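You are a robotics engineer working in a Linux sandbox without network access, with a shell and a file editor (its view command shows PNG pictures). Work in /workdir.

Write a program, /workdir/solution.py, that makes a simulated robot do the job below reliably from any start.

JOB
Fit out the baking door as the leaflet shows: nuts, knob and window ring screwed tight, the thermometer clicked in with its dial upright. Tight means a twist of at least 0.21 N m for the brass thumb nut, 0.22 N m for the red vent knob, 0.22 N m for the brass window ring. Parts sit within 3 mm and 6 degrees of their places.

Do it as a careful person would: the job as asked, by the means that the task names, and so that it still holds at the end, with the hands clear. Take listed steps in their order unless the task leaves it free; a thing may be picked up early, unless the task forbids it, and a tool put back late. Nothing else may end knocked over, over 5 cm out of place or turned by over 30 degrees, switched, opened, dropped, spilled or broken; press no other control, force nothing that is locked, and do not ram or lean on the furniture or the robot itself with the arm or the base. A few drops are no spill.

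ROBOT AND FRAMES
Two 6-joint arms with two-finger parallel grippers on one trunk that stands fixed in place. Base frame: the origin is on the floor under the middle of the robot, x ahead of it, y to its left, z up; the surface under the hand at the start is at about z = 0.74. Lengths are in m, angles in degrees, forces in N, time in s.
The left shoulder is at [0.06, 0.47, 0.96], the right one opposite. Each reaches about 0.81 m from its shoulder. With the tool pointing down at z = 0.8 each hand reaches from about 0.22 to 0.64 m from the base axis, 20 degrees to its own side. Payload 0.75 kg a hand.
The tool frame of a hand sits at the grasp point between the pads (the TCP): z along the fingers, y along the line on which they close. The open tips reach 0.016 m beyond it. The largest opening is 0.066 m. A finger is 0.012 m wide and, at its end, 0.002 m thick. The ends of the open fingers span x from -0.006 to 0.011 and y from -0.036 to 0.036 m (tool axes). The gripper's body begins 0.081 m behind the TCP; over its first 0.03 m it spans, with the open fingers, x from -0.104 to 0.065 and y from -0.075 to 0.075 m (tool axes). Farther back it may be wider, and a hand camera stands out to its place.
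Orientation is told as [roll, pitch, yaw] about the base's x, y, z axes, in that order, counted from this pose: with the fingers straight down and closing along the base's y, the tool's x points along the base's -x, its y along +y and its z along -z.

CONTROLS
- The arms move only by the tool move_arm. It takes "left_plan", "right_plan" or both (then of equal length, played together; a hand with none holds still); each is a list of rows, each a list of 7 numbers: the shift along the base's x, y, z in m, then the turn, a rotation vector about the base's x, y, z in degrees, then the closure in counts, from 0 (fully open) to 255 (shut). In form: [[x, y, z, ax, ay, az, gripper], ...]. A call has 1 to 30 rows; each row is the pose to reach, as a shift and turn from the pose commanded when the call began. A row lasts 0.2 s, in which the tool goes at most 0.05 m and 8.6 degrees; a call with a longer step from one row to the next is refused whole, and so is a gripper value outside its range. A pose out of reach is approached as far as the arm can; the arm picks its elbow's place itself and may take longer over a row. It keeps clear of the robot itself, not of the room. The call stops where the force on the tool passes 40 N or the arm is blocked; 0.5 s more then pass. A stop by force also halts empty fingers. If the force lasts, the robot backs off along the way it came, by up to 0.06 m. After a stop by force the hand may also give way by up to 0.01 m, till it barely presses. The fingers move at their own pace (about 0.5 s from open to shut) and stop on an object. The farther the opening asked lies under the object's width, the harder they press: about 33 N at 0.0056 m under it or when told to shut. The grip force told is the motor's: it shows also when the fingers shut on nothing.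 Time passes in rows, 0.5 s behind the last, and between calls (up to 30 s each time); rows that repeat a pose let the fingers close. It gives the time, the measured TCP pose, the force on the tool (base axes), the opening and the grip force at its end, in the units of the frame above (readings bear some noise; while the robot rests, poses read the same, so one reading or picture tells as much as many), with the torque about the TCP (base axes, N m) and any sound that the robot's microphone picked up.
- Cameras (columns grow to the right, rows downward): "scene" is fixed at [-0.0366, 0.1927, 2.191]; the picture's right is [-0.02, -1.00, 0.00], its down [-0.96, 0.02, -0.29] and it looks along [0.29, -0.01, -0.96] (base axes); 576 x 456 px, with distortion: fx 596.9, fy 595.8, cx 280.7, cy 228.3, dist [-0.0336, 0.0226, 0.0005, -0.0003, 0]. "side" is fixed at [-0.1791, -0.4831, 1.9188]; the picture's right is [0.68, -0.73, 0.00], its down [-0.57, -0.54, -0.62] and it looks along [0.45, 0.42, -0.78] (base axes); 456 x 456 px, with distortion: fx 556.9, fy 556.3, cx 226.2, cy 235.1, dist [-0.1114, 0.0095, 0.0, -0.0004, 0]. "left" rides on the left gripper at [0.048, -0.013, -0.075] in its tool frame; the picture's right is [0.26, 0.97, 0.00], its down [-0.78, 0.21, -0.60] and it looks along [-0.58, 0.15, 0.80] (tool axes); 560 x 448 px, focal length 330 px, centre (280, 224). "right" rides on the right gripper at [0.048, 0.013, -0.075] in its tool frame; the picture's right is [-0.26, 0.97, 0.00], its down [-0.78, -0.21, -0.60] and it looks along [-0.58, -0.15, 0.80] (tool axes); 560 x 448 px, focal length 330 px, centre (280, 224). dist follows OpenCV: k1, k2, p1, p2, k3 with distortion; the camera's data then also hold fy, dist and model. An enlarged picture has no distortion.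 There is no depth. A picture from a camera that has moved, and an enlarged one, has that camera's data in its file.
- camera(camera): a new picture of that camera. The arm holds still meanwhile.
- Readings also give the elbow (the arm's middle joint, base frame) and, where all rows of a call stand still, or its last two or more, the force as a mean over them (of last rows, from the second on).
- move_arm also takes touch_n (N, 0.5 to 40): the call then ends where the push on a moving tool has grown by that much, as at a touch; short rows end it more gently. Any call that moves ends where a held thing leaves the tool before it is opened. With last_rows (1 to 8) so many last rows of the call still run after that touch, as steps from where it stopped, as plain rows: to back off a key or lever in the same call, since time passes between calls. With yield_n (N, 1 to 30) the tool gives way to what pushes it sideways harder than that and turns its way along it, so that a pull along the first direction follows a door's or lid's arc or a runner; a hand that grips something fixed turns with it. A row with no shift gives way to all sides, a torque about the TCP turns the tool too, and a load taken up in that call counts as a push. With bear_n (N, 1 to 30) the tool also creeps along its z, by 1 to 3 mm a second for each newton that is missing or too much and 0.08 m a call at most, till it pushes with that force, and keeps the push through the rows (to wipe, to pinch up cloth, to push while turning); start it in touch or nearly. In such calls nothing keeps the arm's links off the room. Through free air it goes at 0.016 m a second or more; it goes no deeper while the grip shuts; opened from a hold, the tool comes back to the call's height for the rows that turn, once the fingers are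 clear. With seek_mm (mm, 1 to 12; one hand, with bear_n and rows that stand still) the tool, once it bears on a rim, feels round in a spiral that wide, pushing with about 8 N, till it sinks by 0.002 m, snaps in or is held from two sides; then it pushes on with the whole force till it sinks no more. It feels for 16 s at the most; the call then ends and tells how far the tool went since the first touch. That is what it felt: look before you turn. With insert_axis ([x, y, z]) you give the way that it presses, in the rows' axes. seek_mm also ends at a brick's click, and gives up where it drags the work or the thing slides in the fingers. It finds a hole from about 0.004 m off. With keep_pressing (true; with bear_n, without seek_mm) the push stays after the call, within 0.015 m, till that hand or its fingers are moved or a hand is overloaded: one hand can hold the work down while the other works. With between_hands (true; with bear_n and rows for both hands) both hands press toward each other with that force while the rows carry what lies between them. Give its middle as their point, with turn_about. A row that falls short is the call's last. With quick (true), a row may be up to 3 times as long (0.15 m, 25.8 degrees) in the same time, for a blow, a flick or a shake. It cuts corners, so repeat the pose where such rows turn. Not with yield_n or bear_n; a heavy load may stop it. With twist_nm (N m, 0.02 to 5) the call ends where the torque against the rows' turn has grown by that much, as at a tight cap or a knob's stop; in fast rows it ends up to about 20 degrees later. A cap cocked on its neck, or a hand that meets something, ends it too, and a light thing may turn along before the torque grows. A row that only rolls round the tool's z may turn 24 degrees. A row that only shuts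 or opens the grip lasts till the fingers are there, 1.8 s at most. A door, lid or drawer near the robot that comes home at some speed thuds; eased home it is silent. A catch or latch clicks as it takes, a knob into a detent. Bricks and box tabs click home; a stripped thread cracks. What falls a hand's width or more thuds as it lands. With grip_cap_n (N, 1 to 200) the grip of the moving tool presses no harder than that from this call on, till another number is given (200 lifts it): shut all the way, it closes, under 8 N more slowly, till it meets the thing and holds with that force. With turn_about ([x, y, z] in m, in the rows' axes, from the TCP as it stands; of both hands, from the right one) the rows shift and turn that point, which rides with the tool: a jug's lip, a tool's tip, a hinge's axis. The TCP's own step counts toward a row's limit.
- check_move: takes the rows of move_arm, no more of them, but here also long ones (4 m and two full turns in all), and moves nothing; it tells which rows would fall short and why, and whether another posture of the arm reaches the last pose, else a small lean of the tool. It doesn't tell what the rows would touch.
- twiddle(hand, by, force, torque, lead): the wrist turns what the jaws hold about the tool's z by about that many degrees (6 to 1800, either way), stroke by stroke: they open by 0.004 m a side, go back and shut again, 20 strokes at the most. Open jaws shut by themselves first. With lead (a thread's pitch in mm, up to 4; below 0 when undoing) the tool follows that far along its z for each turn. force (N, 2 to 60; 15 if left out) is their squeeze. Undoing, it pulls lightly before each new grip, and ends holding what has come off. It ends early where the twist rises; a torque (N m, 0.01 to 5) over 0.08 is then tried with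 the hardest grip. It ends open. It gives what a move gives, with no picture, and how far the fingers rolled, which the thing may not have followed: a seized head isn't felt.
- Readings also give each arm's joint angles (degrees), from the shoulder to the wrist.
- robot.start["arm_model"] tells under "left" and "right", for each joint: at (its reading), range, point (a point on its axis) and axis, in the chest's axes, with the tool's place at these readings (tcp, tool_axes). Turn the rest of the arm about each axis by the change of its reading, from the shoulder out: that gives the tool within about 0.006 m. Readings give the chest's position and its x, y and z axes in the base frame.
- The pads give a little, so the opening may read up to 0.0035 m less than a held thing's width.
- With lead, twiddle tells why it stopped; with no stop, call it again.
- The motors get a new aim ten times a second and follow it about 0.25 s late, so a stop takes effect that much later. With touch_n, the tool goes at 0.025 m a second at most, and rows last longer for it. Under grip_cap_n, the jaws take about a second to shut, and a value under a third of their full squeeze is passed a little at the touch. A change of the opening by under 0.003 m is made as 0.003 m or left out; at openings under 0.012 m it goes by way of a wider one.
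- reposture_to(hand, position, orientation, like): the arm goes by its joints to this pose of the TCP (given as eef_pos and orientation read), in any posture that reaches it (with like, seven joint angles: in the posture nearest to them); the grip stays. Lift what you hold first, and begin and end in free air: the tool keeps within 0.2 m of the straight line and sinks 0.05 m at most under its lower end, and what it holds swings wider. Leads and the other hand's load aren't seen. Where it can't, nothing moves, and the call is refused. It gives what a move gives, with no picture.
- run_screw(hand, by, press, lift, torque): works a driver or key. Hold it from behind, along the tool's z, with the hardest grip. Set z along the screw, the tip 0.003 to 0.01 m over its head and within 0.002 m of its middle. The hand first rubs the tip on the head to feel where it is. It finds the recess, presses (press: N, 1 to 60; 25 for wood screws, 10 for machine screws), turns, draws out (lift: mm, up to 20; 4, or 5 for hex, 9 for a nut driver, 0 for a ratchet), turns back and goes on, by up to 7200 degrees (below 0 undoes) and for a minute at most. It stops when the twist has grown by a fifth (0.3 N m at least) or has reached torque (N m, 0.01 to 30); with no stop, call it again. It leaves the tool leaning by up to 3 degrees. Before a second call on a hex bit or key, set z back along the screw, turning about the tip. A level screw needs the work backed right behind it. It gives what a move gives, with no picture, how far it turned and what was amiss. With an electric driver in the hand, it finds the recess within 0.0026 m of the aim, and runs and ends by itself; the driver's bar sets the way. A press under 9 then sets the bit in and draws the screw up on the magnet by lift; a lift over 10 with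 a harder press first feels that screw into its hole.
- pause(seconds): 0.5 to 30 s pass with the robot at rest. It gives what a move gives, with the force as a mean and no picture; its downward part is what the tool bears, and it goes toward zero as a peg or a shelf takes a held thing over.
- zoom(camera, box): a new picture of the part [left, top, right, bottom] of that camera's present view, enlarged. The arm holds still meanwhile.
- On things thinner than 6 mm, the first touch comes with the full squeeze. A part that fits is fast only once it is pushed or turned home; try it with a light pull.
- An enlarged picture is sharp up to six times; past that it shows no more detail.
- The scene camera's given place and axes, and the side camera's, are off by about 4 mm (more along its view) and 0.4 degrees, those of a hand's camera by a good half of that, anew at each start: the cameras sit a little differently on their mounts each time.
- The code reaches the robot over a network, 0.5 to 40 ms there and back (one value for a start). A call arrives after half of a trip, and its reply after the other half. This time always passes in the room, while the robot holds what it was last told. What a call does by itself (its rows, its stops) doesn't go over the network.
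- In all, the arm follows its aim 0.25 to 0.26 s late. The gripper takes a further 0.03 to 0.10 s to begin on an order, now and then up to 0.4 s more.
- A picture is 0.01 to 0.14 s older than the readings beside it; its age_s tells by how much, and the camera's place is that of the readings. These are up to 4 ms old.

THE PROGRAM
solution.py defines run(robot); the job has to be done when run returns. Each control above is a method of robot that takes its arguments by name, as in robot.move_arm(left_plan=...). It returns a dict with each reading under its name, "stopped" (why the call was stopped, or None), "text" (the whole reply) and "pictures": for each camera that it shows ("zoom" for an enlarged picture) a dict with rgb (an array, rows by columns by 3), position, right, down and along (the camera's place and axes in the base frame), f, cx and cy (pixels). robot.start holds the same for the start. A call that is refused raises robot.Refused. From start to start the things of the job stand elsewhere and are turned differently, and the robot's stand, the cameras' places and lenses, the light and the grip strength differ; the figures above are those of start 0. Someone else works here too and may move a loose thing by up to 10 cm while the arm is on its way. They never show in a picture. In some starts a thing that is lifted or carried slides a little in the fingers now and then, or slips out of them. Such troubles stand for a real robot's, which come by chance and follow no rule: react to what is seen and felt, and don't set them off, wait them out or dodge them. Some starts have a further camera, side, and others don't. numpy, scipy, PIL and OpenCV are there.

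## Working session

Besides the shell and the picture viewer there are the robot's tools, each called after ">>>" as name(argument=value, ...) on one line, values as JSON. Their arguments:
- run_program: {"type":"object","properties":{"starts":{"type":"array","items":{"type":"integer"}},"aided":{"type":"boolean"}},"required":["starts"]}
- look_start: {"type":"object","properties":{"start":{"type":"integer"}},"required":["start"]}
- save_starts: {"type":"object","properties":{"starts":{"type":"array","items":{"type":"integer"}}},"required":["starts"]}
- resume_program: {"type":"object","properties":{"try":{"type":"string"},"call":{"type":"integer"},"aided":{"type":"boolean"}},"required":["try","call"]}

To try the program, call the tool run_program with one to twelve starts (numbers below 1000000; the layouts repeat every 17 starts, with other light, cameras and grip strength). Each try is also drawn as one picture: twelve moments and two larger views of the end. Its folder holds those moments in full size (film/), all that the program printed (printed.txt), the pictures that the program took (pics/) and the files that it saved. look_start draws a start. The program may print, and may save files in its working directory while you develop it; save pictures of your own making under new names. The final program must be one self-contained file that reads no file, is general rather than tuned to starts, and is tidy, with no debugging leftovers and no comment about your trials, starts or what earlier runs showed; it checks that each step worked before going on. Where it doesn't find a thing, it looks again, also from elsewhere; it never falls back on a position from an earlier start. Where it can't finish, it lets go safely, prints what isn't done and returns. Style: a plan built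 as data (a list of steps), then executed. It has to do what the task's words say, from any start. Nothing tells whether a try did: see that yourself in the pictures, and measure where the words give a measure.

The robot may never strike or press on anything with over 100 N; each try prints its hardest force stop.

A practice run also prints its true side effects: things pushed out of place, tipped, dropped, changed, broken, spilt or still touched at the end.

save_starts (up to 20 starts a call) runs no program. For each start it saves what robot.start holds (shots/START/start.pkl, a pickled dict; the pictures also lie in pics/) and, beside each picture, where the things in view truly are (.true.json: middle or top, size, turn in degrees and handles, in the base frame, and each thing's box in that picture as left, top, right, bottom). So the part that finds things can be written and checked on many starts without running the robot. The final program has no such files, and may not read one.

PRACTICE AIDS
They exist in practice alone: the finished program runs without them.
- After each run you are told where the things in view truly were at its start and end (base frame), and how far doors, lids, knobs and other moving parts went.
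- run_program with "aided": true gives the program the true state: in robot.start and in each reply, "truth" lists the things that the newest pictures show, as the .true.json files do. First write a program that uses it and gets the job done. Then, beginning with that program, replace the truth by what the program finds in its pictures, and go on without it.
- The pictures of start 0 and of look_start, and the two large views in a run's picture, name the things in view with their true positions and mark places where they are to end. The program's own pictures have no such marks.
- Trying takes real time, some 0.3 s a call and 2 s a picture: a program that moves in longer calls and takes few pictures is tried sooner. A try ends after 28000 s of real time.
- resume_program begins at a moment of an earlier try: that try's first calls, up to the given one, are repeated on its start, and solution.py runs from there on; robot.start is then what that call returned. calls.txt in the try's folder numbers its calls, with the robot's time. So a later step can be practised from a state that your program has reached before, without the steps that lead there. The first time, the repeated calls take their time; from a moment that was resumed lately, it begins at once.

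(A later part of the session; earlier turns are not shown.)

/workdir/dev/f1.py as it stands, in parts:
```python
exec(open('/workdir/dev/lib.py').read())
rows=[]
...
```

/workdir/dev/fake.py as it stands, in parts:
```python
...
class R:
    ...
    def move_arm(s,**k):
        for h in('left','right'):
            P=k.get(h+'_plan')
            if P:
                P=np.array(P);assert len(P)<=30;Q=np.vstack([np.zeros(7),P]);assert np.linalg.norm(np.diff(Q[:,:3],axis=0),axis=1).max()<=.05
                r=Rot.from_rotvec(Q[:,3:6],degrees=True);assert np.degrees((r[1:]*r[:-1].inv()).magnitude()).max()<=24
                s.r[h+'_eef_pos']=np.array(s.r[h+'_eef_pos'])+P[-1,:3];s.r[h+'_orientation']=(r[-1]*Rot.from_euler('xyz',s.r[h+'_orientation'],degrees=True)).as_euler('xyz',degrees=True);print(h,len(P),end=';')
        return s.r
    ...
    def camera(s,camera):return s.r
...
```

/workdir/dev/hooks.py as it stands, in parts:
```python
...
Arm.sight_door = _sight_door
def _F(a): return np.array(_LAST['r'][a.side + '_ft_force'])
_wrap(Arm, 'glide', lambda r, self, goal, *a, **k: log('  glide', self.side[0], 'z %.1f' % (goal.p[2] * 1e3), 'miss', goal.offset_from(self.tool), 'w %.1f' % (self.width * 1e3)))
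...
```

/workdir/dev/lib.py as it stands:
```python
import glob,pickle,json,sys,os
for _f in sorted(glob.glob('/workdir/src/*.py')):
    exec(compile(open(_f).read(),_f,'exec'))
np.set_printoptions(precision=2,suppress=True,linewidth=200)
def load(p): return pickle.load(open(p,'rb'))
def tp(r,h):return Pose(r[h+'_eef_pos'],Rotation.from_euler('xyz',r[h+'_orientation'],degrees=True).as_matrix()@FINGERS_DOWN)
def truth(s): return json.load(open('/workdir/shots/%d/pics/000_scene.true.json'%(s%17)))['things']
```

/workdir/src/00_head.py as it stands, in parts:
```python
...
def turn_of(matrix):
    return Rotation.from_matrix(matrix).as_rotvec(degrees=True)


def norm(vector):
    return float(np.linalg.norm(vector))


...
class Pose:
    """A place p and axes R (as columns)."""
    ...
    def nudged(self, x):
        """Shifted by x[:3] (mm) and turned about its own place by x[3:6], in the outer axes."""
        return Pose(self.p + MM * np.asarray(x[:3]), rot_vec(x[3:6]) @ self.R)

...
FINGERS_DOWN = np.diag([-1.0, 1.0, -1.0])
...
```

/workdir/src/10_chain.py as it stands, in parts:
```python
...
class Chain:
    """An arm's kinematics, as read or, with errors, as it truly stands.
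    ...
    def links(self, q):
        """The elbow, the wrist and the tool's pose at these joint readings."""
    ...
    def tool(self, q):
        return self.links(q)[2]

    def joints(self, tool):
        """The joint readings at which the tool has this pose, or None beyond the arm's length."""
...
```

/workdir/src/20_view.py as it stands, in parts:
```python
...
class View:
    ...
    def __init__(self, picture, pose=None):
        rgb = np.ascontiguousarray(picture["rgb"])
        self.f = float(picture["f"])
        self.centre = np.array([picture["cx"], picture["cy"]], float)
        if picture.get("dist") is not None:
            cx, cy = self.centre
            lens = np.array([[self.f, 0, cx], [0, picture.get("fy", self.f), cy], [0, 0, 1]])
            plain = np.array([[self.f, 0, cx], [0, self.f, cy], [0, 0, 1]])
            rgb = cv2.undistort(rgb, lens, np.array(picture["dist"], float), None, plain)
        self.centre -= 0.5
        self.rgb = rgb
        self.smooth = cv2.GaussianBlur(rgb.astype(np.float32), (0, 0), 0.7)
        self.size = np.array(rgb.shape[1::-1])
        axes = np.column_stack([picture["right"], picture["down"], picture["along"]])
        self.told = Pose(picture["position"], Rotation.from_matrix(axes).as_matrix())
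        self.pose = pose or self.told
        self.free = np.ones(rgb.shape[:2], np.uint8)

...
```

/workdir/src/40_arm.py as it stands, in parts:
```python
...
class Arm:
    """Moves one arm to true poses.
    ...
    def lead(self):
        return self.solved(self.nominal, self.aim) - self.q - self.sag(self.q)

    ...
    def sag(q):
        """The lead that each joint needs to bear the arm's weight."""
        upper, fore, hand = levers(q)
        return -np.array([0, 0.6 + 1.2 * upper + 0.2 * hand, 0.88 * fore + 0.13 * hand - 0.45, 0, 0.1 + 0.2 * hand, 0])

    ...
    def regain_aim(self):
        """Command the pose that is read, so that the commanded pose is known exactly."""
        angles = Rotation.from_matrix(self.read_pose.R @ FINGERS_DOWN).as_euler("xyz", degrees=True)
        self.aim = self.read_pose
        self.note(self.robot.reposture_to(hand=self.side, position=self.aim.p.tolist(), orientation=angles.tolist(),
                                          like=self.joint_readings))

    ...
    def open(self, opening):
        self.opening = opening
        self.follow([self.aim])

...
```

```bash
cd /workdir && sed -n '/===== click thermometer 0/,/===== click thermometer 1/p' runs/013_start3/dev.txt | cut -c1-200 | grep -v "glide\|settle" | head -60
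```

```text
[519 957] ===== click thermometer 0 real 3631
[519 957] turning left 120 0 320
[522 974]   swing l 1 q [ -37.   37.   70.   -1.   72. -158.] miss [-0.07  0.    1.22  0.08  0.06 -0.23]
[524 975] door left True [-0.13  0.05  0.07  0.01 -0.02  0.04]
[525 975] locate sight_seated thermometer share 0.57 n 81 sc 0.54 d [-0.02  0.65  0.06 -0.41 -0.15  0.  ] tilt 0.4 T [(array([80., 66., 44.]), 109.0, 1)]
[525 975] seated thermometer True 8.7
[525 975] needle -42.42903596854083
[529 982]   slide [  0.11   0.31 -17.39] went [ -0.36   2.37 -16.32   0.04  -0.07  -0.03] F [ 1.7 -1.8  3.7]
[530 982]   slide [ 0.29 -0.87 -1.08] went [-0.91  0.7  -3.18  0.12  0.19 -0.01] F [-2.9  2.6  2.9]
[532 986]   turn 242 None twist -0.020 lead 0.51 miss [ 1.04 -2.08  4.59] [-0.3  -0.29 -0.47] F [-2.9  3.8  1.3] w 65.4
[538 995]   shut (12,) w 52.7 11.1 went [ 0.1   1.   -1.59  0.14  0.04 -0.  ]
[539 1001]   turn 78 0 twist -0.069 lead -0.56 miss [1.8  0.57 3.28] [-0.44 -0.26  0.58] F [ 1.  -1.2  2.9] w 52.7
[542 1002] locate sight_seated thermometer share 0.57 n 80 sc 0.57 d [-0.67  0.02 -2.   -0.15 -0.3   0.01] tilt 0.3 T [(array([79., 65., 42.]), -86.0, 1)]
[542 1002] seated thermometer True 6.7
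[542 1002] needle 117.69052430818121
[543 1004]   turn 162 None twist 0.011 lead 0.80 miss [0.97 0.96 2.67] [-0.53 -0.11 -0.11] F [-0.6  0.3 -0.6] w 65.7
[549 1014]   shut (12,) w 53.3 9.8 went [ 0.28  0.39 -2.51 -0.08  0.07 -0.01]
[550 1015]   turn 158 0 twist 0.013 lead -0.10 miss [ 0.5  -0.57  2.9 ] [0.32 0.76 0.35] F [-5.8  4.2  2.7] w 53.3
[553 1016] locate sight_seated thermometer share 0.67 n 95 sc 0.52 d [-0.   -0.03 -0.73 -0.13 -0.19 -0.  ] tilt 0.2 T [(array([80., 65., 42.]), -83.0, 0)]
[553 1016] seated thermometer True 6.0
[553 1016] needle 125.94735862471181
[554 1018]   turn 158 None twist 0.003 lead -0.13 miss [-0.25 -0.38  2.71] [0.28 1.05 0.64] F [ 2.5 -1.6  0.1] w 66.0
[558 1024]   shut (12,) w 53.3 11.4 went [-0.3   0.3  -2.08  0.12  0.16 -0.1 ]
[559 1025]   turn 162 0 twist 0.119 lead 0.55 miss [ 0.54 -0.48  3.18] [ 0.28  0.5  -0.68] F [-0.2  0.   5.5] w 53.3
[562 1027] locate sight_seated thermometer share 0.65 n 91 sc 0.58 d [-0.01 -0.    0.03  0.21 -0.15  0.  ] tilt 0.3 T [(array([80., 65., 42.]), -87.0, 1)]
[562 1027] seated thermometer True 6.0
[562 1027] needle 121.05147519540908
[563 1028]   turn 160 None twist -0.028 lead -0.70 miss [ 0.14 -0.16  0.3 ] [ 0.38  0.56 -0.01] F [ 3.2 -2.1 -0.8] w 66.0
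[564 1029]   shut (200,) w 52.7 28.6 went [-0.01 -0.    0.1  -0.07  0.06  0.3 ]
[565 1031]   TEXT move_arm None |  | ['heard: snap']
[565 1031]   press 5 went [-0.8   0.71 -5.16  0.33  0.24  0.1 ] F [ 1.4 -0.2 15.6]
[566 1032]   press 10 went [ 0.19 -0.1  -0.61 -0.06 -0.08 -0.  ] F [ 4.  -1.7 31.4]
[567 1034]   press 15 went [ -5.51   4.23 -20.41   1.25   1.56   0.29] F [ 5.6 -4.6 30.8]
[568 1035]   TEXT move_arm stopped in row 3 (left hand): the force on the tool passed its limit at 44 N (the readings are from after the stop); the commanded pose is now the measured one |  | ['stoppe
[568 1035] TROUBLE the left arm stopped in row 3 (left hand): the force on the tool passed its limit at 44 N (the readings are from after the stop); the commanded pose is now the measured one
[568 1035] ===== click thermometer 1 real 3947
```

```bash
cd /workdir && sed -n '/===== fit window ring 0/,/===== screw window ring 1/p' runs/013_start5/dev.txt | grep "locate\|refine\|lowered\|press\|slide" | cut -c1-190 | head -40; sed -n '/===== screw window ring 0/,/===== screw window ring 1/p' runs/013_start5/dev.txt | grep -v "locate" | cut -c1-160 | sed -n '8,34p'; echo ...;  sed -n '/===== screw window ring 1/,/===== fit thermo/p' runs/013_start5/dev.txt | grep "turn \|seated" | cut -c1-175 | tail -24
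```

```text
[131 261] locate sight_loose window ring share 0.80 n 149 sc 0.48 d [ 0.42 -2.68 -0.08 -0.04 -0.07 -0.01] tilt 0.1 T [(array([ 200., -419.,   12.]), 63.0, 0)]
[136 270]   slide [  0.25   0.21 -21.99] went [  1.28   0.25 -20.84  -0.09  -0.38  -0.13] F [-5.2 -2.4  3.9]
[137 270]   slide [-0.4   0.08 -1.15] went [-0.09 -0.01 -0.49 -0.   -0.   -0.  ] F [-5.6 -2.3  3.9]
[142 282] refine sight_held window ring share 0.74 n 110 sc 0.46 d [-0.09  0.41  0.31  0.04  0.06 -0.04] tilt 0.5 T [(array([ 81., -65.,  80.]), 168.0, 0)]
[142 282] locate sight_held window ring share 0.69 n 103 sc 0.58 d [-0.1   2.53 -0.6   0.73  0.11 -0.09] tilt 0.2 T [(array([ 81., -65.,  80.]), 168.0, 0)]
[149 292]   slide [ 0.1  -0.09 -4.  ] went [ 0.14  0.1  -5.19  0.    0.   -0.02] F [2.6 2.  1.5]
[150 293]   slide [ 0.03 -0.15 -4.  ] went [-0.28 -0.1  -3.29  0.    0.   -0.01] F [3.2 2.6 1.8]
[151 294]   slide [ 0.17 -0.1  -4.  ] went [-0.08 -0.18 -1.48  0.12 -0.08  0.14] F [-5.7 -6.8  4.3]
[152 295]   slide [ 0.2  -0.03 -4.  ] went [ 0.22  0.31 -0.99  0.2   0.   -0.11] F [-0.6 -2.4  7.2]
[152 295] lowered 8.4 miss [ 0.17 -0.47 -8.4 ] [0.19 0.13 0.41]
[156 298] locate sight_seated window ring share 0.80 n 120 sc 0.48 d [ 0.01 -0.58 -2.36 -0.1  -0.06  0.  ] tilt 0.1 T [(array([ 80., -65.,  53.]), 168.0, 0)]
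[164 320] locate sight_seated window ring share 0.72 n 165 sc 0.42 d [-0.76  0.15  0.21 -0.15 -0.12  0.  ] tilt 0.2 T [(array([ 80., -65.,  53.]), 168.0, 0)]
[168 326]   slide [  0.07   0.21 -23.72] went [  1.14  -0.17 -22.26  -0.17  -0.1   -0.35] F [ 1.6 -1.3  3.9]
[169 327]   slide [-0.5   0.29 -1.47] went [ 0.09  0.18 -1.33 -0.1  -0.01 -0.04] F [ 2.5 -3.1  2.9]
[195 376] locate sight_seated window ring share 0.74 n 156 sc 0.60 d [-0.64  0.34 -2.07 -0.77 -0.02 -0.  ] tilt 0.8 T [(array([ 80., -65.,  52.]), 177.0, 0)]
[223 432] locate sight_seated window ring share 0.62 n 129 sc 0.53 d [-0.44  0.87 -1.81 -0.6   0.21 -0.01] tilt 0.6 T [(array([ 80., -65.,  50.]), 144.0, 0)]
[255 491] locate sight_seated window ring share 0.65 n 138 sc 0.53 d [-0.44  0.96 -1.39 -0.66 -0.02 -0.  ] tilt 0.7 T [(array([ 80., -65.,  49.]), 162.0, 0)]
[295 564] locate sight_seated window ring share 0.36 n 78 sc 0.67 d [-1.11  0.13 -0.8   0.07 -0.   -0.02] tilt 0.1 T [(array([ 81., -65.,  48.]), 153.0, 0)]
[332 632] locate sight_seated window ring share 0.29 n 60 sc 0.63 d [-0.94 -0.03 -1.82  0.01  0.02  0.  ] tilt 0.0 T [(array([ 81., -65.,  48.]), 152.0, 0)]
[368 698] locate sight_seated window ring share 0.34 n 70 sc 0.58 d [-0.98  0.04 -1.34 -0.12 -0.05  0.01] tilt 0.1 T [(array([ 80., -65.,  48.]), 152.0, 0)]
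[401 759] locate sight_seated window ring share 0.26 n 52 sc 0.62 d [-0.79  0.01 -1.63  0.03  0.04  0.  ] tilt 0.0 T [(array([ 80., -64.,  48.]), 151.0, 0)]
[436 822] locate sight_seated window ring share 0.28 n 58 sc 0.62 d [-0.94  0.03 -1.76 -0.05  0.01  0.01] tilt 0.1 T [(array([ 80., -64.,  48.]), 150.0, 0)]
[467 878] locate sight_seated window ring share 0.24 n 49 sc 0.60 d [-0.82 -0.01 -2.01  0.01  0.02 -0.  ] tilt 0.0 T [(array([ 80., -64.,  48.]), 150.0, 0)]
[502 941] locate sight_seated window ring share 0.26 n 54 sc 0.61 d [-0.89 -0.02 -1.87 -0.01  0.01  0.  ] tilt 0.0 T [(array([ 80., -64.,  48.]), 149.0, 0)]
[531 992] locate sight_seated window ring share 0.27 n 61 sc 0.65 d [-0.6   0.06 -3.51 -0.03  0.02 -0.  ] tilt 0.0 T [(array([ 80., -65.,  48.]), 149.0, 0)]
[164 320] seated window ring True 6.3
[165 321]   glide l z 830.5 miss [-0.34  1.23 -0.94  0.46  0.26  0.13] w 66.0
[167 325]   settle [ 0.15  0.41 -1.72] [0.78 0.5  0.59] q [-50.  55.  45.   7.  70. -66.]
[168 326]   slide [  0.07   0.21 -23.72] went [  1.14  -0.17 -22.26  -0.17  -0.1   -0.35] F [ 1.6 -1.3  3.9]
[169 327]   slide [-0.5   0.29 -1.47] went [ 0.09  0.18 -1.33 -0.1  -0.01 -0.04] F [ 2.5 -3.1  2.9]
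[170 328]   glide l z 808.5 miss [-0.16  0.33 -1.3   0.2   0.08  0.25] w 66.0
[172 332]   settle [ 0.15  0.36 -0.8 ] [0.64 0.39 0.22] q [-50.  57.  46.   7.  68. -67.]
[173 334]   shut (12,) w 55.8 9.6 went [-0.1   0.99 -2.39  0.07  0.13 -0.  ]
[174 338]   turn 110 2 twist 0.040 lead 0.28 miss [0.92 0.18 2.92] [ 0.01 -0.5  -0.15] F [-7.9  5.4  4.9] w 55.8
[175 339]   turn 115 2 twist 0.082 lead 0.24 miss [0.79 0.06 3.72] [-0.19 -0.22  0.03] F [-11.6   9.1   4.5] w 55.8
[178 346]   turn 0 None twist -0.008 lead -0.37 miss [-0.31  0.75 -0.35] [0.09 0.16 0.23] F [-13.2  15.5   0.1] w 66.0
[179 348]   shut (12,) w 55.8 10.1 went [-0.06  0.92 -0.28  0.38  0.08  0.1 ]
[180 352]   turn 110 2 twist 0.007 lead 0.22 miss [0.88 0.61 2.1 ] [ 0.32 -0.44 -0.25] F [-14.   13.4   3.9] w 55.8
[181 353]   turn 115 2 twist 0.122 lead 0.39 miss [0.79 0.68 2.26] [-0.09 -0.23 -0.08] F [-11.9   8.3   4.5] w 55.8
[184 360]   turn 0 None twist 0.018 lead 0.05 miss [-0.16  1.24 -0.89] [ 0.07  0.29 -0.08] F [-12.6  15.7   0.6] w 66.0
[185 361]   glide l z 808.5 miss [-0.29  0.71 -1.1  -0.    0.17 -0.11] w 66.0
[187 364]   glide l z 808.5 miss [-2.44  3.89 -5.11  1.06  0.71  0.25] w 66.0
[189 368]   settle [ 0.1  -0.2   1.31] [1.2  0.48 0.63] q [-50.  56.  48.   7.  66. -67.]
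[190 370]   shut (12,) w 54.7 10.3 went [-0.18  0.3  -0.87  0.09  0.02  0.02]
[191 374]   turn 110 2 twist 0.047 lead 0.33 miss [0.92 0.01 4.22] [ 0.03 -0.4  -0.25] F [-11.8   9.6   2.3] w 54.7
[192 375]   turn 115 2 twist 0.066 lead 0.50 miss [0.86 0.03 4.3 ] [-0.29 -0.18 -0.17] F [-13.1  11.5   3.3] w 54.7
[195 376] seated window ring True 4.2
[196 381]   turn 0 None twist -0.006 lead -0.06 miss [-0.23  0.46 -0.54] [ 0.09  0.18 -0.06] F [-11.8  14.9   1.9] w 66.0
[197 383]   shut (12,) w 55.1 10.2 went [-0.07  0.46 -0.47  0.45  0.2   0.14]
[198 388]   turn 110 2 twist -0.040 lead 0.36 miss [0.97 0.51 3.  ] [ 0.24 -0.33 -0.35] F [-12.7  12.1   3.1] w 54.7
[199 388]   turn 115 0 twist 0.099 lead 0.40 miss [0.98 0.6  2.82] [-0.31 -0.29  0.04] F [-14.7  12.2  -0.6] w 54.7
[202 395]   turn 0 None twist 0.001 lead -0.20 miss [ 0.43  1.32 -0.57] [-0.03  0.25  0.22] F [-13.1  15.8   1.1] w 66.0
...
[717 1291] locate sight_seated window ring share 0.41 n 85 sc 0.66 d [-0.1   0.67 -2.22 -0.12 -0.06  0.  ] tilt 0.1 T [(array([ 80., -64.,  48.]), 147.0, 0)]
[717 1291] seated window ring False 1.1
[718 1294]   turn 0 None twist 0.000 lead -0.02 miss [ 3.38  1.91 -2.32] [0.23 0.1  0.23] F [-12.   15.6   0.2] w 66.0
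[723 1301]   turn 15 0 twist 0.324 lead 1.82 miss [ 0.91 -1.65  1.66] [ 0.07 -0.27 -1.62] F [ 14.  -16.   -0.2] w 55.4
[724 1303]   turn 30 0 twist 0.081 lead 1.46 miss [ 0.81 -1.3   1.54] [-0.13  0.19 -0.9 ] F [ 9.4 -9.3 -1.1] w 55.1
[725 1305]   turn 60 0 twist 0.285 lead 2.17 miss [ 1.62 -1.5   0.89] [ 0.09 -0.18 -1.76] F [ 13.6 -13.2  -0.4] w 55.4
[728 1309]   turn 0 None twist -0.037 lead 0.37 miss [ 3.1   2.54 -2.73] [-0.    0.28 -0.04] F [-12.5  14.8   1.3] w 66.0
[734 1320]   turn 15 0 twist 0.309 lead 1.96 miss [ 1.41 -1.89  2.13] [-0.03 -0.36 -1.75] F [ 13.1 -13.9  -5.6] w 55.4
[735 1321]   turn 30 0 twist 0.098 lead 1.12 miss [ 0.93 -1.59  1.85] [-0.24 -0.22 -0.83] F [ 11.6 -12.1  -4.1] w 55.4
[736 1322]   turn 60 0 twist 0.257 lead 1.79 miss [ 1.04 -0.97  1.12] [ 0.15 -0.14 -1.46] F [ 13.8 -13.5  -4.4] w 55.4
[739 1327]   turn 0 None twist 0.022 lead 0.45 miss [ 3.46  2.69 -2.85] [ 0.24  0.14 -0.19] F [-12.9  15.5   1.4] w 66.0
[744 1335]   turn 15 0 twist 0.274 lead 1.86 miss [ 0.56 -1.79  1.57] [ 0.16 -0.07 -1.58] F [ 13.4 -15.4  -5.1] w 55.4
[745 1336]   turn 30 0 twist 0.091 lead 1.30 miss [ 1.09 -1.66  1.44] [-0.21 -0.11 -0.92] F [ 12.7 -13.5  -4. ] w 55.4
[746 1338]   turn 60 0 twist 0.296 lead 1.96 miss [ 1.23 -0.81  1.  ] [ 0.08 -0.19 -1.57] F [ 13.9 -14.   -4.2] w 55.4
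[749 1343]   turn 0 None twist 0.041 lead 0.16 miss [ 3.35  2.63 -2.62] [0.31 0.23 0.15] F [-13.3  15.5   0.9] w 66.0
[755 1353]   turn 15 0 twist 0.212 lead 1.51 miss [ 2.41 -2.03  3.49] [ 0.06 -0.31 -1.18] F [ 13.7 -15.2  -5.7] w 55.4
[756 1354]   turn 30 0 twist 0.118 lead 1.28 miss [ 0.71 -1.56  2.64] [-0.21 -0.11 -0.92] F [ 14.8 -14.9  -4.2] w 55.4
[757 1356]   turn 60 0 twist 0.249 lead 2.17 miss [ 0.88 -0.83  1.37] [ 0.02 -0.11 -1.7 ] F [ 13.8 -14.9  -5.2] w 55.4
[760 1360]   turn 0 None twist -0.012 lead 0.22 miss [ 3.43  2.73 -3.51] [0.02 0.18 0.05] F [-6.3  8.2  1.8] w 66.0
[766 1370]   turn 15 0 twist 0.336 lead 2.28 miss [ 1.83 -1.76  3.8 ] [-0.02 -0.14 -1.81] F [ 14.2 -16.3  -5. ] w 55.4
[767 1372]   turn 30 0 twist 0.124 lead 1.46 miss [ 1.34 -1.86  2.81] [-0.28  0.02 -0.92] F [ 14.2 -14.4  -4.2] w 55.4
[768 1374]   turn 60 0 twist 0.369 lead 2.18 miss [ 1.39 -1.16  1.75] [-0.05 -0.18 -1.7 ] F [10.2 -9.9 -6.7] w 55.4
[772 1377] locate sight_seated window ring share 0.47 n 108 sc 0.61 d [-0.26  0.87 -0.91 -0.23 -0.31 -0.  ] tilt 0.4 T [(array([ 80., -64.,  48.]), 147.0, 0)]
[772 1377] seated window ring True 0.2
```

```bash
cd /workdir && cat > solution.py <<'E'
import numpy as np
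from scipy.spatial.transform import Rotation as Rot
np.set_printoptions(precision=2, suppress=True, linewidth=200)
def run(robot):
    f = open('dev.txt', 'w'); r = robot.start
    h = min(('left', 'right'), key=lambda h: r[h + '_grip_width'])
    def ax(r): return Rot.from_euler('xyz', r[h + '_orientation'], degrees=True).as_matrix() @ np.diag([-1., 1, -1])
    def tr():
        T = robot.camera(camera=h).get('truth') or []
        p = np.array(r[h + '_eef_pos'])
        T = [t for t in T if any(k in t['name'] for k in ('nut', 'knob', 'window ring'))]
        t = min(T, key=lambda t: np.linalg.norm(np.array(t['centre']) - p), default=None)
        return t and (t['name'], t['centre'], t['yaw'])
    print(tr(), file=f)
    r = robot.move_arm(**{h + '_plan': [[0] * 6 + [255]] * 3}, grip_cap_n=200)
    p0 = np.array(r[h + '_eef_pos']); tot = 0; fine = 0; tw = 0
    while fine < 36 and tot < 420:
        step = 3 if fine else 8; z = ax(r)[:, 2]
        try: r = robot.move_arm(**{h + '_plan': [[0, 0, 0, *(z * step), 255]]})
        except robot.Refused as e: print(e, file=f); break
        tot += step; tw = -z @ r[h + '_torque']
        fine += fine > 0 or tw > .16
        heard = [l for l in r['text'].split('\n') if 'heard' in l]
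        print(tot, 'tw %.3f' % tw, 'q6 %.1f' % r[h + '_joint angles'][-1], 'w %.1f' % (r[h + '_grip_width'] * 1e3), r[h + '_grip_force'], (np.array(r[h + '_eef_pos']) - p0) * 1e3, heard, r['stopped'] or '', tr() if fine % 3 == 1 else '', file=f, flush=True)
        if r['stopped']: break
E
grep -n "" runs/013_start2/calls.txt | sed -n '258,262p'
```

```text
258:258 456.5 s move_arm
259:259 457.6 s move_arm
260:260 460.1 s move_arm
261:261 461.2 s move_arm
262:262 462.4 s move_arm
```

>>> resume_program(try="013_start2", call=258, aided=true)

```text
start 2: the program ran to its end; ended at 492 s after 53 calls; force stops 0; side effects: door nut1 is still touched; picture: runs/014_start2/film.png
truly, at the start (base frame, m): long ceramic spacer middle [0.238, 0.305, 0.758], turned -58.0 degrees; long ceramic spacer middle [0.272, 0.477, 0.758], turned 20.0 degrees; wooden handle bar middle [0.532, 0.283, 0.751], turned 13.0 degrees; steel vent disc middle [0.326, -0.281, 0.749], turned 71.0 degrees; short brass collar middle [0.474, -0.384, 0.748], turned 152.0 degrees; round sight glass middle [0.579, -0.417, 0.746], turned 169.0 degrees; stepped ceramic bush middle [0.367, -0.414, 0.754], turned 152.0 degrees; brass thumb nut middle [0.419, 0.485, 0.748], turned 54.0 degrees; brass thumb nut middle [0.374, 0.294, 0.748], turned 63.0 degrees; red vent knob middle [0.616, -0.114, 0.75], turned 154.0 degrees; brass window ring middle [0.455, -0.218, 0.752], turned 83.0 degrees; oven thermometer middle [0.453, 0.382, 0.767], turned -139.0 degrees; baking door middle [0.395, 0.04, 0.791], turned -90.0 degrees
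truly, at the end (base frame, m): long ceramic spacer middle [0.378, -0.03, 0.79], turned 49.0 degrees; long ceramic spacer middle [0.375, 0.12, 0.79], turned -26.0 degrees; wooden handle bar middle [0.377, 0.044, 0.819], turned -89.0 degrees; steel vent disc middle [0.326, -0.281, 0.749], turned 71.0 degrees; short brass collar middle [0.474, -0.384, 0.748], turned 152.0 degrees; round sight glass middle [0.579, -0.417, 0.746], turned 169.0 degrees; stepped ceramic bush middle [0.367, -0.414, 0.754], turned 152.0 degrees; brass thumb nut middle [0.419, 0.485, 0.748], turned 54.0 degrees; brass thumb nut middle [0.374, 0.12, 0.838], turned 29.0 degrees; red vent knob middle [0.616, -0.114, 0.75], turned 154.0 degrees; brass window ring middle [0.455, -0.218, 0.752], turned 83.0 degrees; oven thermometer middle [0.453, 0.382, 0.767], turned -139.0 degrees; baking door middle [0.391, 0.045, 0.791], turned -89.0 degrees; leaflet middle [0.768, -0.009, 0.873], turned -87.0 degrees
```

```bash
cd /workdir && cut -c1-150 runs/014_start2/dev.txt
```

```text
('brass thumb nut', [0.38, 0.115, 0.838], 136.0)
8 tw 0.013 q6 18.8 w 29.0 31.2 [ 0.1  0.1 -0.1] []  
16 tw 0.039 q6 10.8 w 29.0 31.5 [ 0.1  0.2 -0.2] []  
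24 tw 0.021 q6 3.1 w 29.0 31.2 [ 0.2  0.2 -0.2] []  
32 tw 0.055 q6 -5.0 w 29.0 31.7 [ 0.2  0.3 -0.2] []  
40 tw 0.089 q6 -12.9 w 29.0 31.0 [ 0.3  0.4 -0.3] []  
48 tw 0.058 q6 -21.0 w 29.0 30.8 [ 0.3  0.4 -0.3] []  
56 tw 0.072 q6 -29.0 w 29.0 30.9 [ 0.4  0.5 -0.3] []  
64 tw 0.058 q6 -37.0 w 29.0 31.6 [ 0.5  0.5 -0.3] []  
72 tw 0.067 q6 -45.0 w 29.0 31.7 [ 0.5  0.5 -0.4] []  
80 tw 0.093 q6 -52.9 w 29.0 31.4 [0.8 0.6 0. ] []  
88 tw 0.155 q6 -60.7 w 29.0 31.1 [ 0.8  0.6 -0.1] []  
96 tw 0.178 q6 -68.6 w 28.3 29.2 [ 1.1  0.7 -0.2] []  ('brass thumb nut', [0.38, 0.115, 0.838], 48.0)
99 tw 0.192 q6 -71.6 w 28.3 29.1 [ 1.2  0.9 -0.3] []  
102 tw 0.266 q6 -74.4 w 28.2 29.0 [ 1.1  0.8 -0.4] []  
105 tw 0.299 q6 -77.1 w 28.3 29.3 [ 1.2  1.1 -0.3] []  ('brass thumb nut', [0.38, 0.115, 0.838], 43.0)
108 tw 0.310 q6 -80.4 w 28.3 28.5 [ 1.2  1.  -0.7] []  
111 tw 0.381 q6 -83.0 w 28.3 29.6 [ 1.5  1.4 -0.7] []  
114 tw 0.410 q6 -86.1 w 28.3 29.3 [ 1.7  1.5 -0.7] []  ('brass thumb nut', [0.38, 0.115, 0.838], 38.0)
117 tw 0.354 q6 -89.3 w 28.5 30.2 [ 2.3  1.9 -0.6] []  
120 tw 0.340 q6 -92.0 w 28.6 29.9 [ 2.9  2.1 -0.8] []  
123 tw 0.143 q6 -95.7 w 28.2 28.9 [ 3.8  2.5 -0.6] []  ('brass thumb nut', [0.38, 0.115, 0.838], 38.0)
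126 tw 0.253 q6 -98.9 w 27.8 28.3 [ 4.6  2.7 -0.6] []  
129 tw 0.291 q6 -101.8 w 27.8 27.6 [ 5.2  2.9 -0.5] []  
132 tw 0.334 q6 -104.2 w 27.6 27.0 [ 5.9  3.1 -0.4] []  ('brass thumb nut', [0.38, 0.115, 0.838], 38.0)
135 tw 0.337 q6 -107.4 w 27.8 27.5 [ 6.3  3.2 -0.4] []  
138 tw 0.234 q6 -110.8 w 27.1 33.1 [ 7.1  2.9 -0.6] []  
141 tw 0.122 q6 -114.4 w 26.4 30.2 [ 8.   2.7 -0.5] []  ('brass thumb nut', [0.38, 0.115, 0.838], 38.0)
144 tw 0.175 q6 -116.8 w 25.8 28.0 [ 8.5  2.7 -0.5] []  
147 tw 0.266 q6 -119.4 w 25.3 27.2 [ 9.1  2.3 -0.6] []  
150 tw 0.237 q6 -122.4 w 24.8 31.3 [10.   2.  -0.4] []  ('brass thumb nut', [0.38, 0.115, 0.838], 38.0)
153 tw 0.222 q6 -125.6 w 24.1 29.7 [10.3  1.9 -0.3] []  
156 tw 0.483 q6 -127.6 w 24.3 30.0 [10.4  1.8 -0.2] []  
159 tw 0.649 q6 -130.0 w 24.4 30.1 [10.3  1.5 -0.2] []  ('brass thumb nut', [0.379, 0.115, 0.838], 36.0)
162 tw 0.689 q6 -132.8 w 24.4 30.0 [10.2  1.2 -0.2] []  
165 tw 0.833 q6 -135.3 w 24.4 30.3 [10.1  0.8 -0.3] []  
168 tw 0.905 q6 -137.8 w 24.4 30.7 [10.   0.1 -0.6] []  ('brass thumb nut', [0.379, 0.116, 0.838], 29.0)
171 tw 0.013 q6 -144.5 w 20.8 31.9 [10.2 -0.8  0.4] []  
174 tw 0.163 q6 -146.6 w 20.3 29.8 [10.5 -1.1  0.5] []  
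177 tw 0.360 q6 -149.1 w 19.8 29.1 [10.7 -1.6  1. ] []  ('brass thumb nut', [0.377, 0.117, 0.838], 29.0)
180 tw 0.146 q6 -153.0 w 16.9 33.1 [10.3 -2.7  1.2] []  
183 tw 0.027 q6 -156.2 w 0.0 24.2 [10.1 -5.1  2.2] [] stopped in row 1 (left hand): the held thing left the tool; the commanded pose is now the measur
```

```bash
cd /workdir && export OMP_NUM_THREADS=1
cat > dev/f2.py <<'E'
exec(open('/workdir/dev/lib.py').read())
def replay(run):
    aim={}
    for n,name,k,r,t in load(f'/workdir/runs/{run}/raw.pkl'):
        if name=='reposture_to': aim[k['hand']]=Pose(k['position'],Rotation.from_euler('xyz',k['orientation'],degrees=True).as_matrix()@FINGERS_DOWN); continue
        for h in ('left','right'):
            P=k.get(h+'_plan')
            if P is None: continue
            aim[h]=tp(r,h) if r['stopped'] else aim[h].nudged(np.r_[np.array(P[-1][:3])*1e3,P[-1][3:6]])
            ch=Chain(np.array([.06,.47 if h=='left' else -.47,.96])); q=ch.joints(tp(r,h)); a=ch.joints(aim[h])
            if q is None or a is None: continue
            J=np.array([np.r_[(ch.links(q+.01*e)[1]-ch.links(q)[1]),np.radians(turn_of(ch.tool(q+.01*e).R@ch.tool(q).R.T))]/np.radians(.01) for e in np.eye(6)])
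            Jt=np.array([np.r_[(ch.tool(q+.01*e).p-ch.tool(q).p),np.radians(turn_of(ch.tool(q+.01*e).R@ch.tool(q).R.T))]/np.radians(.01) for e in np.eye(6)])
            W=np.r_[r[h+'_ft_force'],r[h+'_torque']]
            yield n,h,q,a-q-Arm.sag(q),-J@W,-Jt@W,W,r
if __name__=='__main__':
  for run,ns in (('013_start3',range(563,569)),('013_start3',range(604,610)),('013_start5',range(914,919)),('013_start7',range(327,331))):
    for n,h,q,l,t,tt,W,r in replay(run):
        if n in ns: print(n,q.round(),'lead',l,'tau',t,'W',W[:3])
E
python3 dev/f2.py
```

```text
563 [-37.  41.  75.  -1.  62.   2.] lead [-0.02 -0.    0.05  0.05  0.07 -0.7 ] tau [-0.11 -0.92 -0.02 -0.04 -0.3  -0.03] W [ 3.2 -2.1 -0.8]
564 [-37.  41.  75.  -1.  62.   2.] lead [-0.05  0.01  0.05  0.15  0.06 -0.48] tau [ 0.56 -0.69 -0.11 -0.11 -0.3  -0.05] W [ 1.4 -2.3 -0.5]
565 [-37.  42.  75.  -1.  61.   1.] lead [ 0.04  2.46  1.01 -0.12  0.24  0.19] tau [-0.39  7.76  4.16  0.08 -0.19  0.04] W [ 1.4 -0.2 15.6]
566 [-37.  42.  75.  -1.  61.   1.] lead [-0.    4.72  1.56 -0.01  0.24 -0.01] tau [-0.53 15.59  8.66 -0.04 -0.32 -0.02] W [ 4.  -1.7 31.4]
567 [-37.  44.  75.  -1.  61.   1.] lead [ 0.02  4.52  1.62 -0.05  0.59  0.33] tau [ 0.07 15.74  9.25  0.35  0.13  0.07] W [ 5.6 -4.6 30.8]
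568 [-37.  44.  75.  -1.  61.   1.] lead [0.   1.59 0.32 0.   0.1  0.  ] tau [ 0.58  2.17  1.29  0.11  0.04 -0.07] W [ 0.2 -1.4  4.2]
604 [-37.  41.  77.  -1.  59.   1.] lead [ 0.06  2.37  0.55 -0.03 -0.05  0.42] tau [ 0.15  1.27  0.99  0.04 -0.31  0.02] W [ 2.1 -2.   3.4]
605 [-37.  41.  77.  -1.  59.   1.] lead [ 0.05  2.35  0.49 -0.03  0.04  0.4 ] tau [ 0.31  3.13  0.81 -0.09  0.13 -0.01] W [-4.7  2.8  5.4]
606 [-37.  41.  77.  -1.  59.   1.] lead [-0.02  3.01  1.05 -0.01  0.09 -0.02] tau [ 0.19  6.57  4.54  0.04 -0.32  0.02] W [ 5.8 -4.9 14.3]
607 [-37.  41.  77.  -1.  59.   2.] lead [-0.    4.81  1.46 -0.01  0.33 -0.11] tau [ 0.05 11.03  6.79 -0.03  0.01  0.01] W [ 4.8 -3.8 22.3]
608 [-37.  41.  77.  -1.  58.   1.] lead [ 0.03  6.39  2.02 -0.03  0.56  0.13] tau [ 0.05 15.3   8.97 -0.13 -0.26 -0.06] W [ 5.3 -4.  31.3]
609 [-37.  43.  78.  -1.  58.   1.] lead [0.   1.57 0.31 0.   0.11 0.  ] tau [-0.18  1.41  1.08 -0.01 -0.04  0.01] W [ 2.  -1.1  3. ]
914 [-36.  40.  78.  -4.  59.   1.] lead [ 0.48  1.75 -0.02 -0.18  0.06  0.83] tau [ 0.37  4.08  2.63 -0.08 -0.39 -0.04] W [ 2.8 -2.8  9.3]
915 [-36.  40.  78.  -4.  58.   1.] lead [ 0.13  2.9   0.71 -0.22  0.55  0.22] tau [-0.35  7.1   5.11 -0.06 -0.05 -0.02] W [ 7.1 -4.3 15.1]
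916 [-36.  40.  79.  -4.  58.   1.] lead [-0.01  4.54  1.27  0.    0.42 -0.03] tau [-0.72 13.28  8.74 -0.17 -0.36 -0.15] W [10.2 -5.3 28.3]
917 [-36.  42.  80.  -4.  57.   0.] lead [-0.02  4.53  0.77 -0.3   1.    0.7 ] tau [-1.48 12.18  8.26 -0.03 -0.21  0.02] W [11.8 -5.  25.5]
918 [-36.  41.  80.  -4.  57.   0.] lead [0.   1.56 0.31 0.   0.11 0.  ] tau [ 0.33  2.05  0.22  0.02  0.09 -0.05] W [-4.5  2.6  3.6]
327 [  43.   54.   53.    1.   71. -164.] lead [ 0.09  1.03  0.29  0.21 -0.1   0.19] tau [0.17 2.8  0.54 0.17 0.21 0.02] W [-6.4 -6.5  3.9]
328 [ 44.  54.  53.   1.  70. -55.] lead [-0.29  1.48  0.91 -0.14  1.12  0.81] tau [-0.39  2.41  3.62  0.04 -0.23  0.11] W [16.5 16.5  6.2]
329 [43. 55. 53.  1. 70. 55.] lead [0.33 1.9  0.44 0.52 0.33 0.43] tau [1.67 3.79 1.18 0.07 0.25 0.09] W [-3.6 -7.7  5.8]
330 [ 43.  55.  54.   1.  70. 160.] lead [-0.03  1.96  0.03 -0.17  0.46  0.56] tau [-0.29  4.37  2.97 -0.04 -0.3   0.04] W [5.7 6.  8.7]
```

```bash
cd /workdir && export OMP_NUM_THREADS=1 && cat dev/show.py; grep -h "snap" runs/013_start5/dev.txt | cut -c1-100; grep -h "sight_seated thermo\|needle\|^.\{5,12\} door \[" runs/013_start5/dev.txt runs/013_start3/dev.txt | cut -c1-170
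```

```text
"""python3 dev/show.py rec.pkl idx,idx,... [cols] [size] : overlays of logged fits -> /tmp/m1.png"""
import sys,pickle,cv2,numpy as np
ims=[];S=int(sys.argv[4]) if len(sys.argv)>4 else 330;cols=int(sys.argv[3]) if len(sys.argv)>3 else 5
for f,sel in zip(sys.argv[1].split('+'),sys.argv[2].split('+')):
  R=pickle.load(open(f if f.endswith('pkl') else 'runs/%s/rec.pkl'%f,'rb'))
  sel=None if sel=='all' else [int(x) for x in sel.split(',')]
  for e in R:
    if sel and e['n'] not in sel:continue
    im=cv2.imdecode(np.frombuffer(e['png'],np.uint8),1);h,w=im.shape[:2]
    im=np.clip(im*1.25,0,255).astype(np.uint8);fr=np.unpackbits(e['free'])[:h*w].reshape(h,w);im[cv2.Canny(fr*255,50,100)>0]=(255,0,255)
    if e.get('px') is not None:
        for p,g in zip(e['px'],e['good']):cv2.circle(im,tuple(int(a) for a in np.round(p)),2,(0,0,255) if g else (255,0,0),-1)
    im=cv2.resize(im,(S,int(S*.8)),interpolation=cv2.INTER_AREA);cv2.putText(im,'%d %s'%(e['n'],e['tag']),(4,14),0,.45,(255,255,0),1);ims.append(im)
ims+=[ims[0]*0]*(-len(ims)%cols)
cv2.imwrite('/tmp/m1.png',np.vstack([np.hstack(ims[i:i+cols]) for i in range(0,len(ims),cols)])[...,::-1])
[916 1608]   TEXT move_arm None |  | ['heard: snap']
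[13 14] door [0.4  0.1  0.74] -0.21999722207860467 [('sight glass', array([ 589., -182.,  740.]), 0), ('bush', array([ 348., -239.,  740.]), 0), ('window ring', array([ 5
[828 1467] locate sight_seated thermometer share 0.48 n 41 sc 0.55 d [-0.7   0.01 -0.73  0.02  0.08 -0.  ] tilt 0.1 T [(array([79., 66., 43.]), 57.0, 1)]
[834 1485] locate sight_seated thermometer share 0.25 n 36 sc 0.62 d [-0.01  0.68  2.12 -0.01 -0.15  0.  ] tilt 0.2 T [(array([79., 66., 43.]), 57.0, 1)]
[854 1516] locate sight_seated thermometer share 0.59 n 85 sc 0.53 d [-0.69 -0.02 -0.27  0.05 -0.11  0.01] tilt 0.1 T [(array([79., 66., 43.]), 57.0, 1)]
[854 1516] needle -97.58423102951292
[867 1538] locate sight_seated thermometer share 0.67 n 90 sc 0.56 d [-0.05  0.65 -1.28 -0.17 -0.35 -0.01] tilt 0.4 T [(array([79., 66., 41.]), -80.0, 1)]
[867 1538] needle 118.29537690711616
[877 1551] locate sight_seated thermometer share 0.39 n 52 sc 0.58 d [-0.02  0.66 -0.12  0.15  0.22 -0.  ] tilt 0.3 T [(array([79., 66., 41.]), -76.0, 1)]
[897 1580] locate sight_seated thermometer share 0.59 n 85 sc 0.49 d [-0.58  0.08 -0.54 -0.44 -0.03 -0.03] tilt 0.4 T [(array([79., 66., 41.]), -76.0, 1)]
[897 1580] needle 128.7227749424267
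[909 1597] locate sight_seated thermometer share 0.65 n 87 sc 0.53 d [-0.6  -0.03  0.43 -0.39 -0.38 -0.01] tilt 0.5 T [(array([79., 66., 40.]), -82.0, 1)]
[909 1597] needle 121.3251900514871
[13 15] door [0.39 0.09 0.74] -0.07511311778701805 [('sight glass', array([ 411., -258.,  740.]), 0), ('bush', array([ 681., -176.,  740.]), 0), ('window ring', array([ 4
[519 957] locate sight_seated thermometer share 0.52 n 55 sc 0.63 d [-0.74 -0.01  0.29  0.07 -0.04  0.  ] tilt 0.1 T [(array([80., 66., 44.]), 109.0, 1)]
[525 975] locate sight_seated thermometer share 0.57 n 81 sc 0.54 d [-0.02  0.65  0.06 -0.41 -0.15  0.  ] tilt 0.4 T [(array([80., 66., 44.]), 109.0, 1)]
[525 975] needle -42.42903596854083
[542 1002] locate sight_seated thermometer share 0.57 n 80 sc 0.57 d [-0.67  0.02 -2.   -0.15 -0.3   0.01] tilt 0.3 T [(array([79., 65., 42.]), -86.0, 1)]
[542 1002] needle 117.69052430818121
[553 1016] locate sight_seated thermometer share 0.67 n 95 sc 0.52 d [-0.   -0.03 -0.73 -0.13 -0.19 -0.  ] tilt 0.2 T [(array([80., 65., 42.]), -83.0, 0)]
[553 1016] needle 125.94735862471181
[562 1027] locate sight_seated thermometer share 0.65 n 91 sc 0.58 d [-0.01 -0.    0.03  0.21 -0.15  0.  ] tilt 0.3 T [(array([80., 65., 42.]), -87.0, 1)]
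[562 1027] needle 121.05147519540908
[586 1060] locate sight_seated thermometer share 0.56 n 80 sc 0.52 d [-0.68 -0.01 -4.86 -0.04  0.   -0.  ] tilt 0.0 T [(array([80., 65., 37.]), -90.0, 1)]
[586 1060] needle 116.6597563238661
[600 1080] locate sight_seated thermometer share 0.64 n 89 sc 0.64 d [ 0.62 -0.12 -0.21 -0.03 -0.23  0.  ] tilt 0.2 T [(array([80., 65., 37.]), -85.0, 0)]
[600 1080] needle 122.32913444791691
[628 1121] locate sight_seated thermometer share 0.53 n 77 sc 0.48 d [ 0.02  0.02  0.38 -0.13 -0.16  0.  ] tilt 0.2 T [(array([80., 65., 37.]), -88.0, 0)]
[628 1121] needle 119.0282794262106
[642 1142] locate sight_seated thermometer share 0.70 n 98 sc 0.60 d [ 0.    0.61  0.08  0.25 -0.02  0.01] tilt 0.3 T [(array([80., 65., 37.]), -86.0, 0)]
[642 1142] needle 120.53914605241073
```

```bash
cd /workdir && python3 dev/show.py 013_start5+013_start3 834,854,867,877,897,295,401,531+470,542,553,586 4 400
```

```text
(no output)
```

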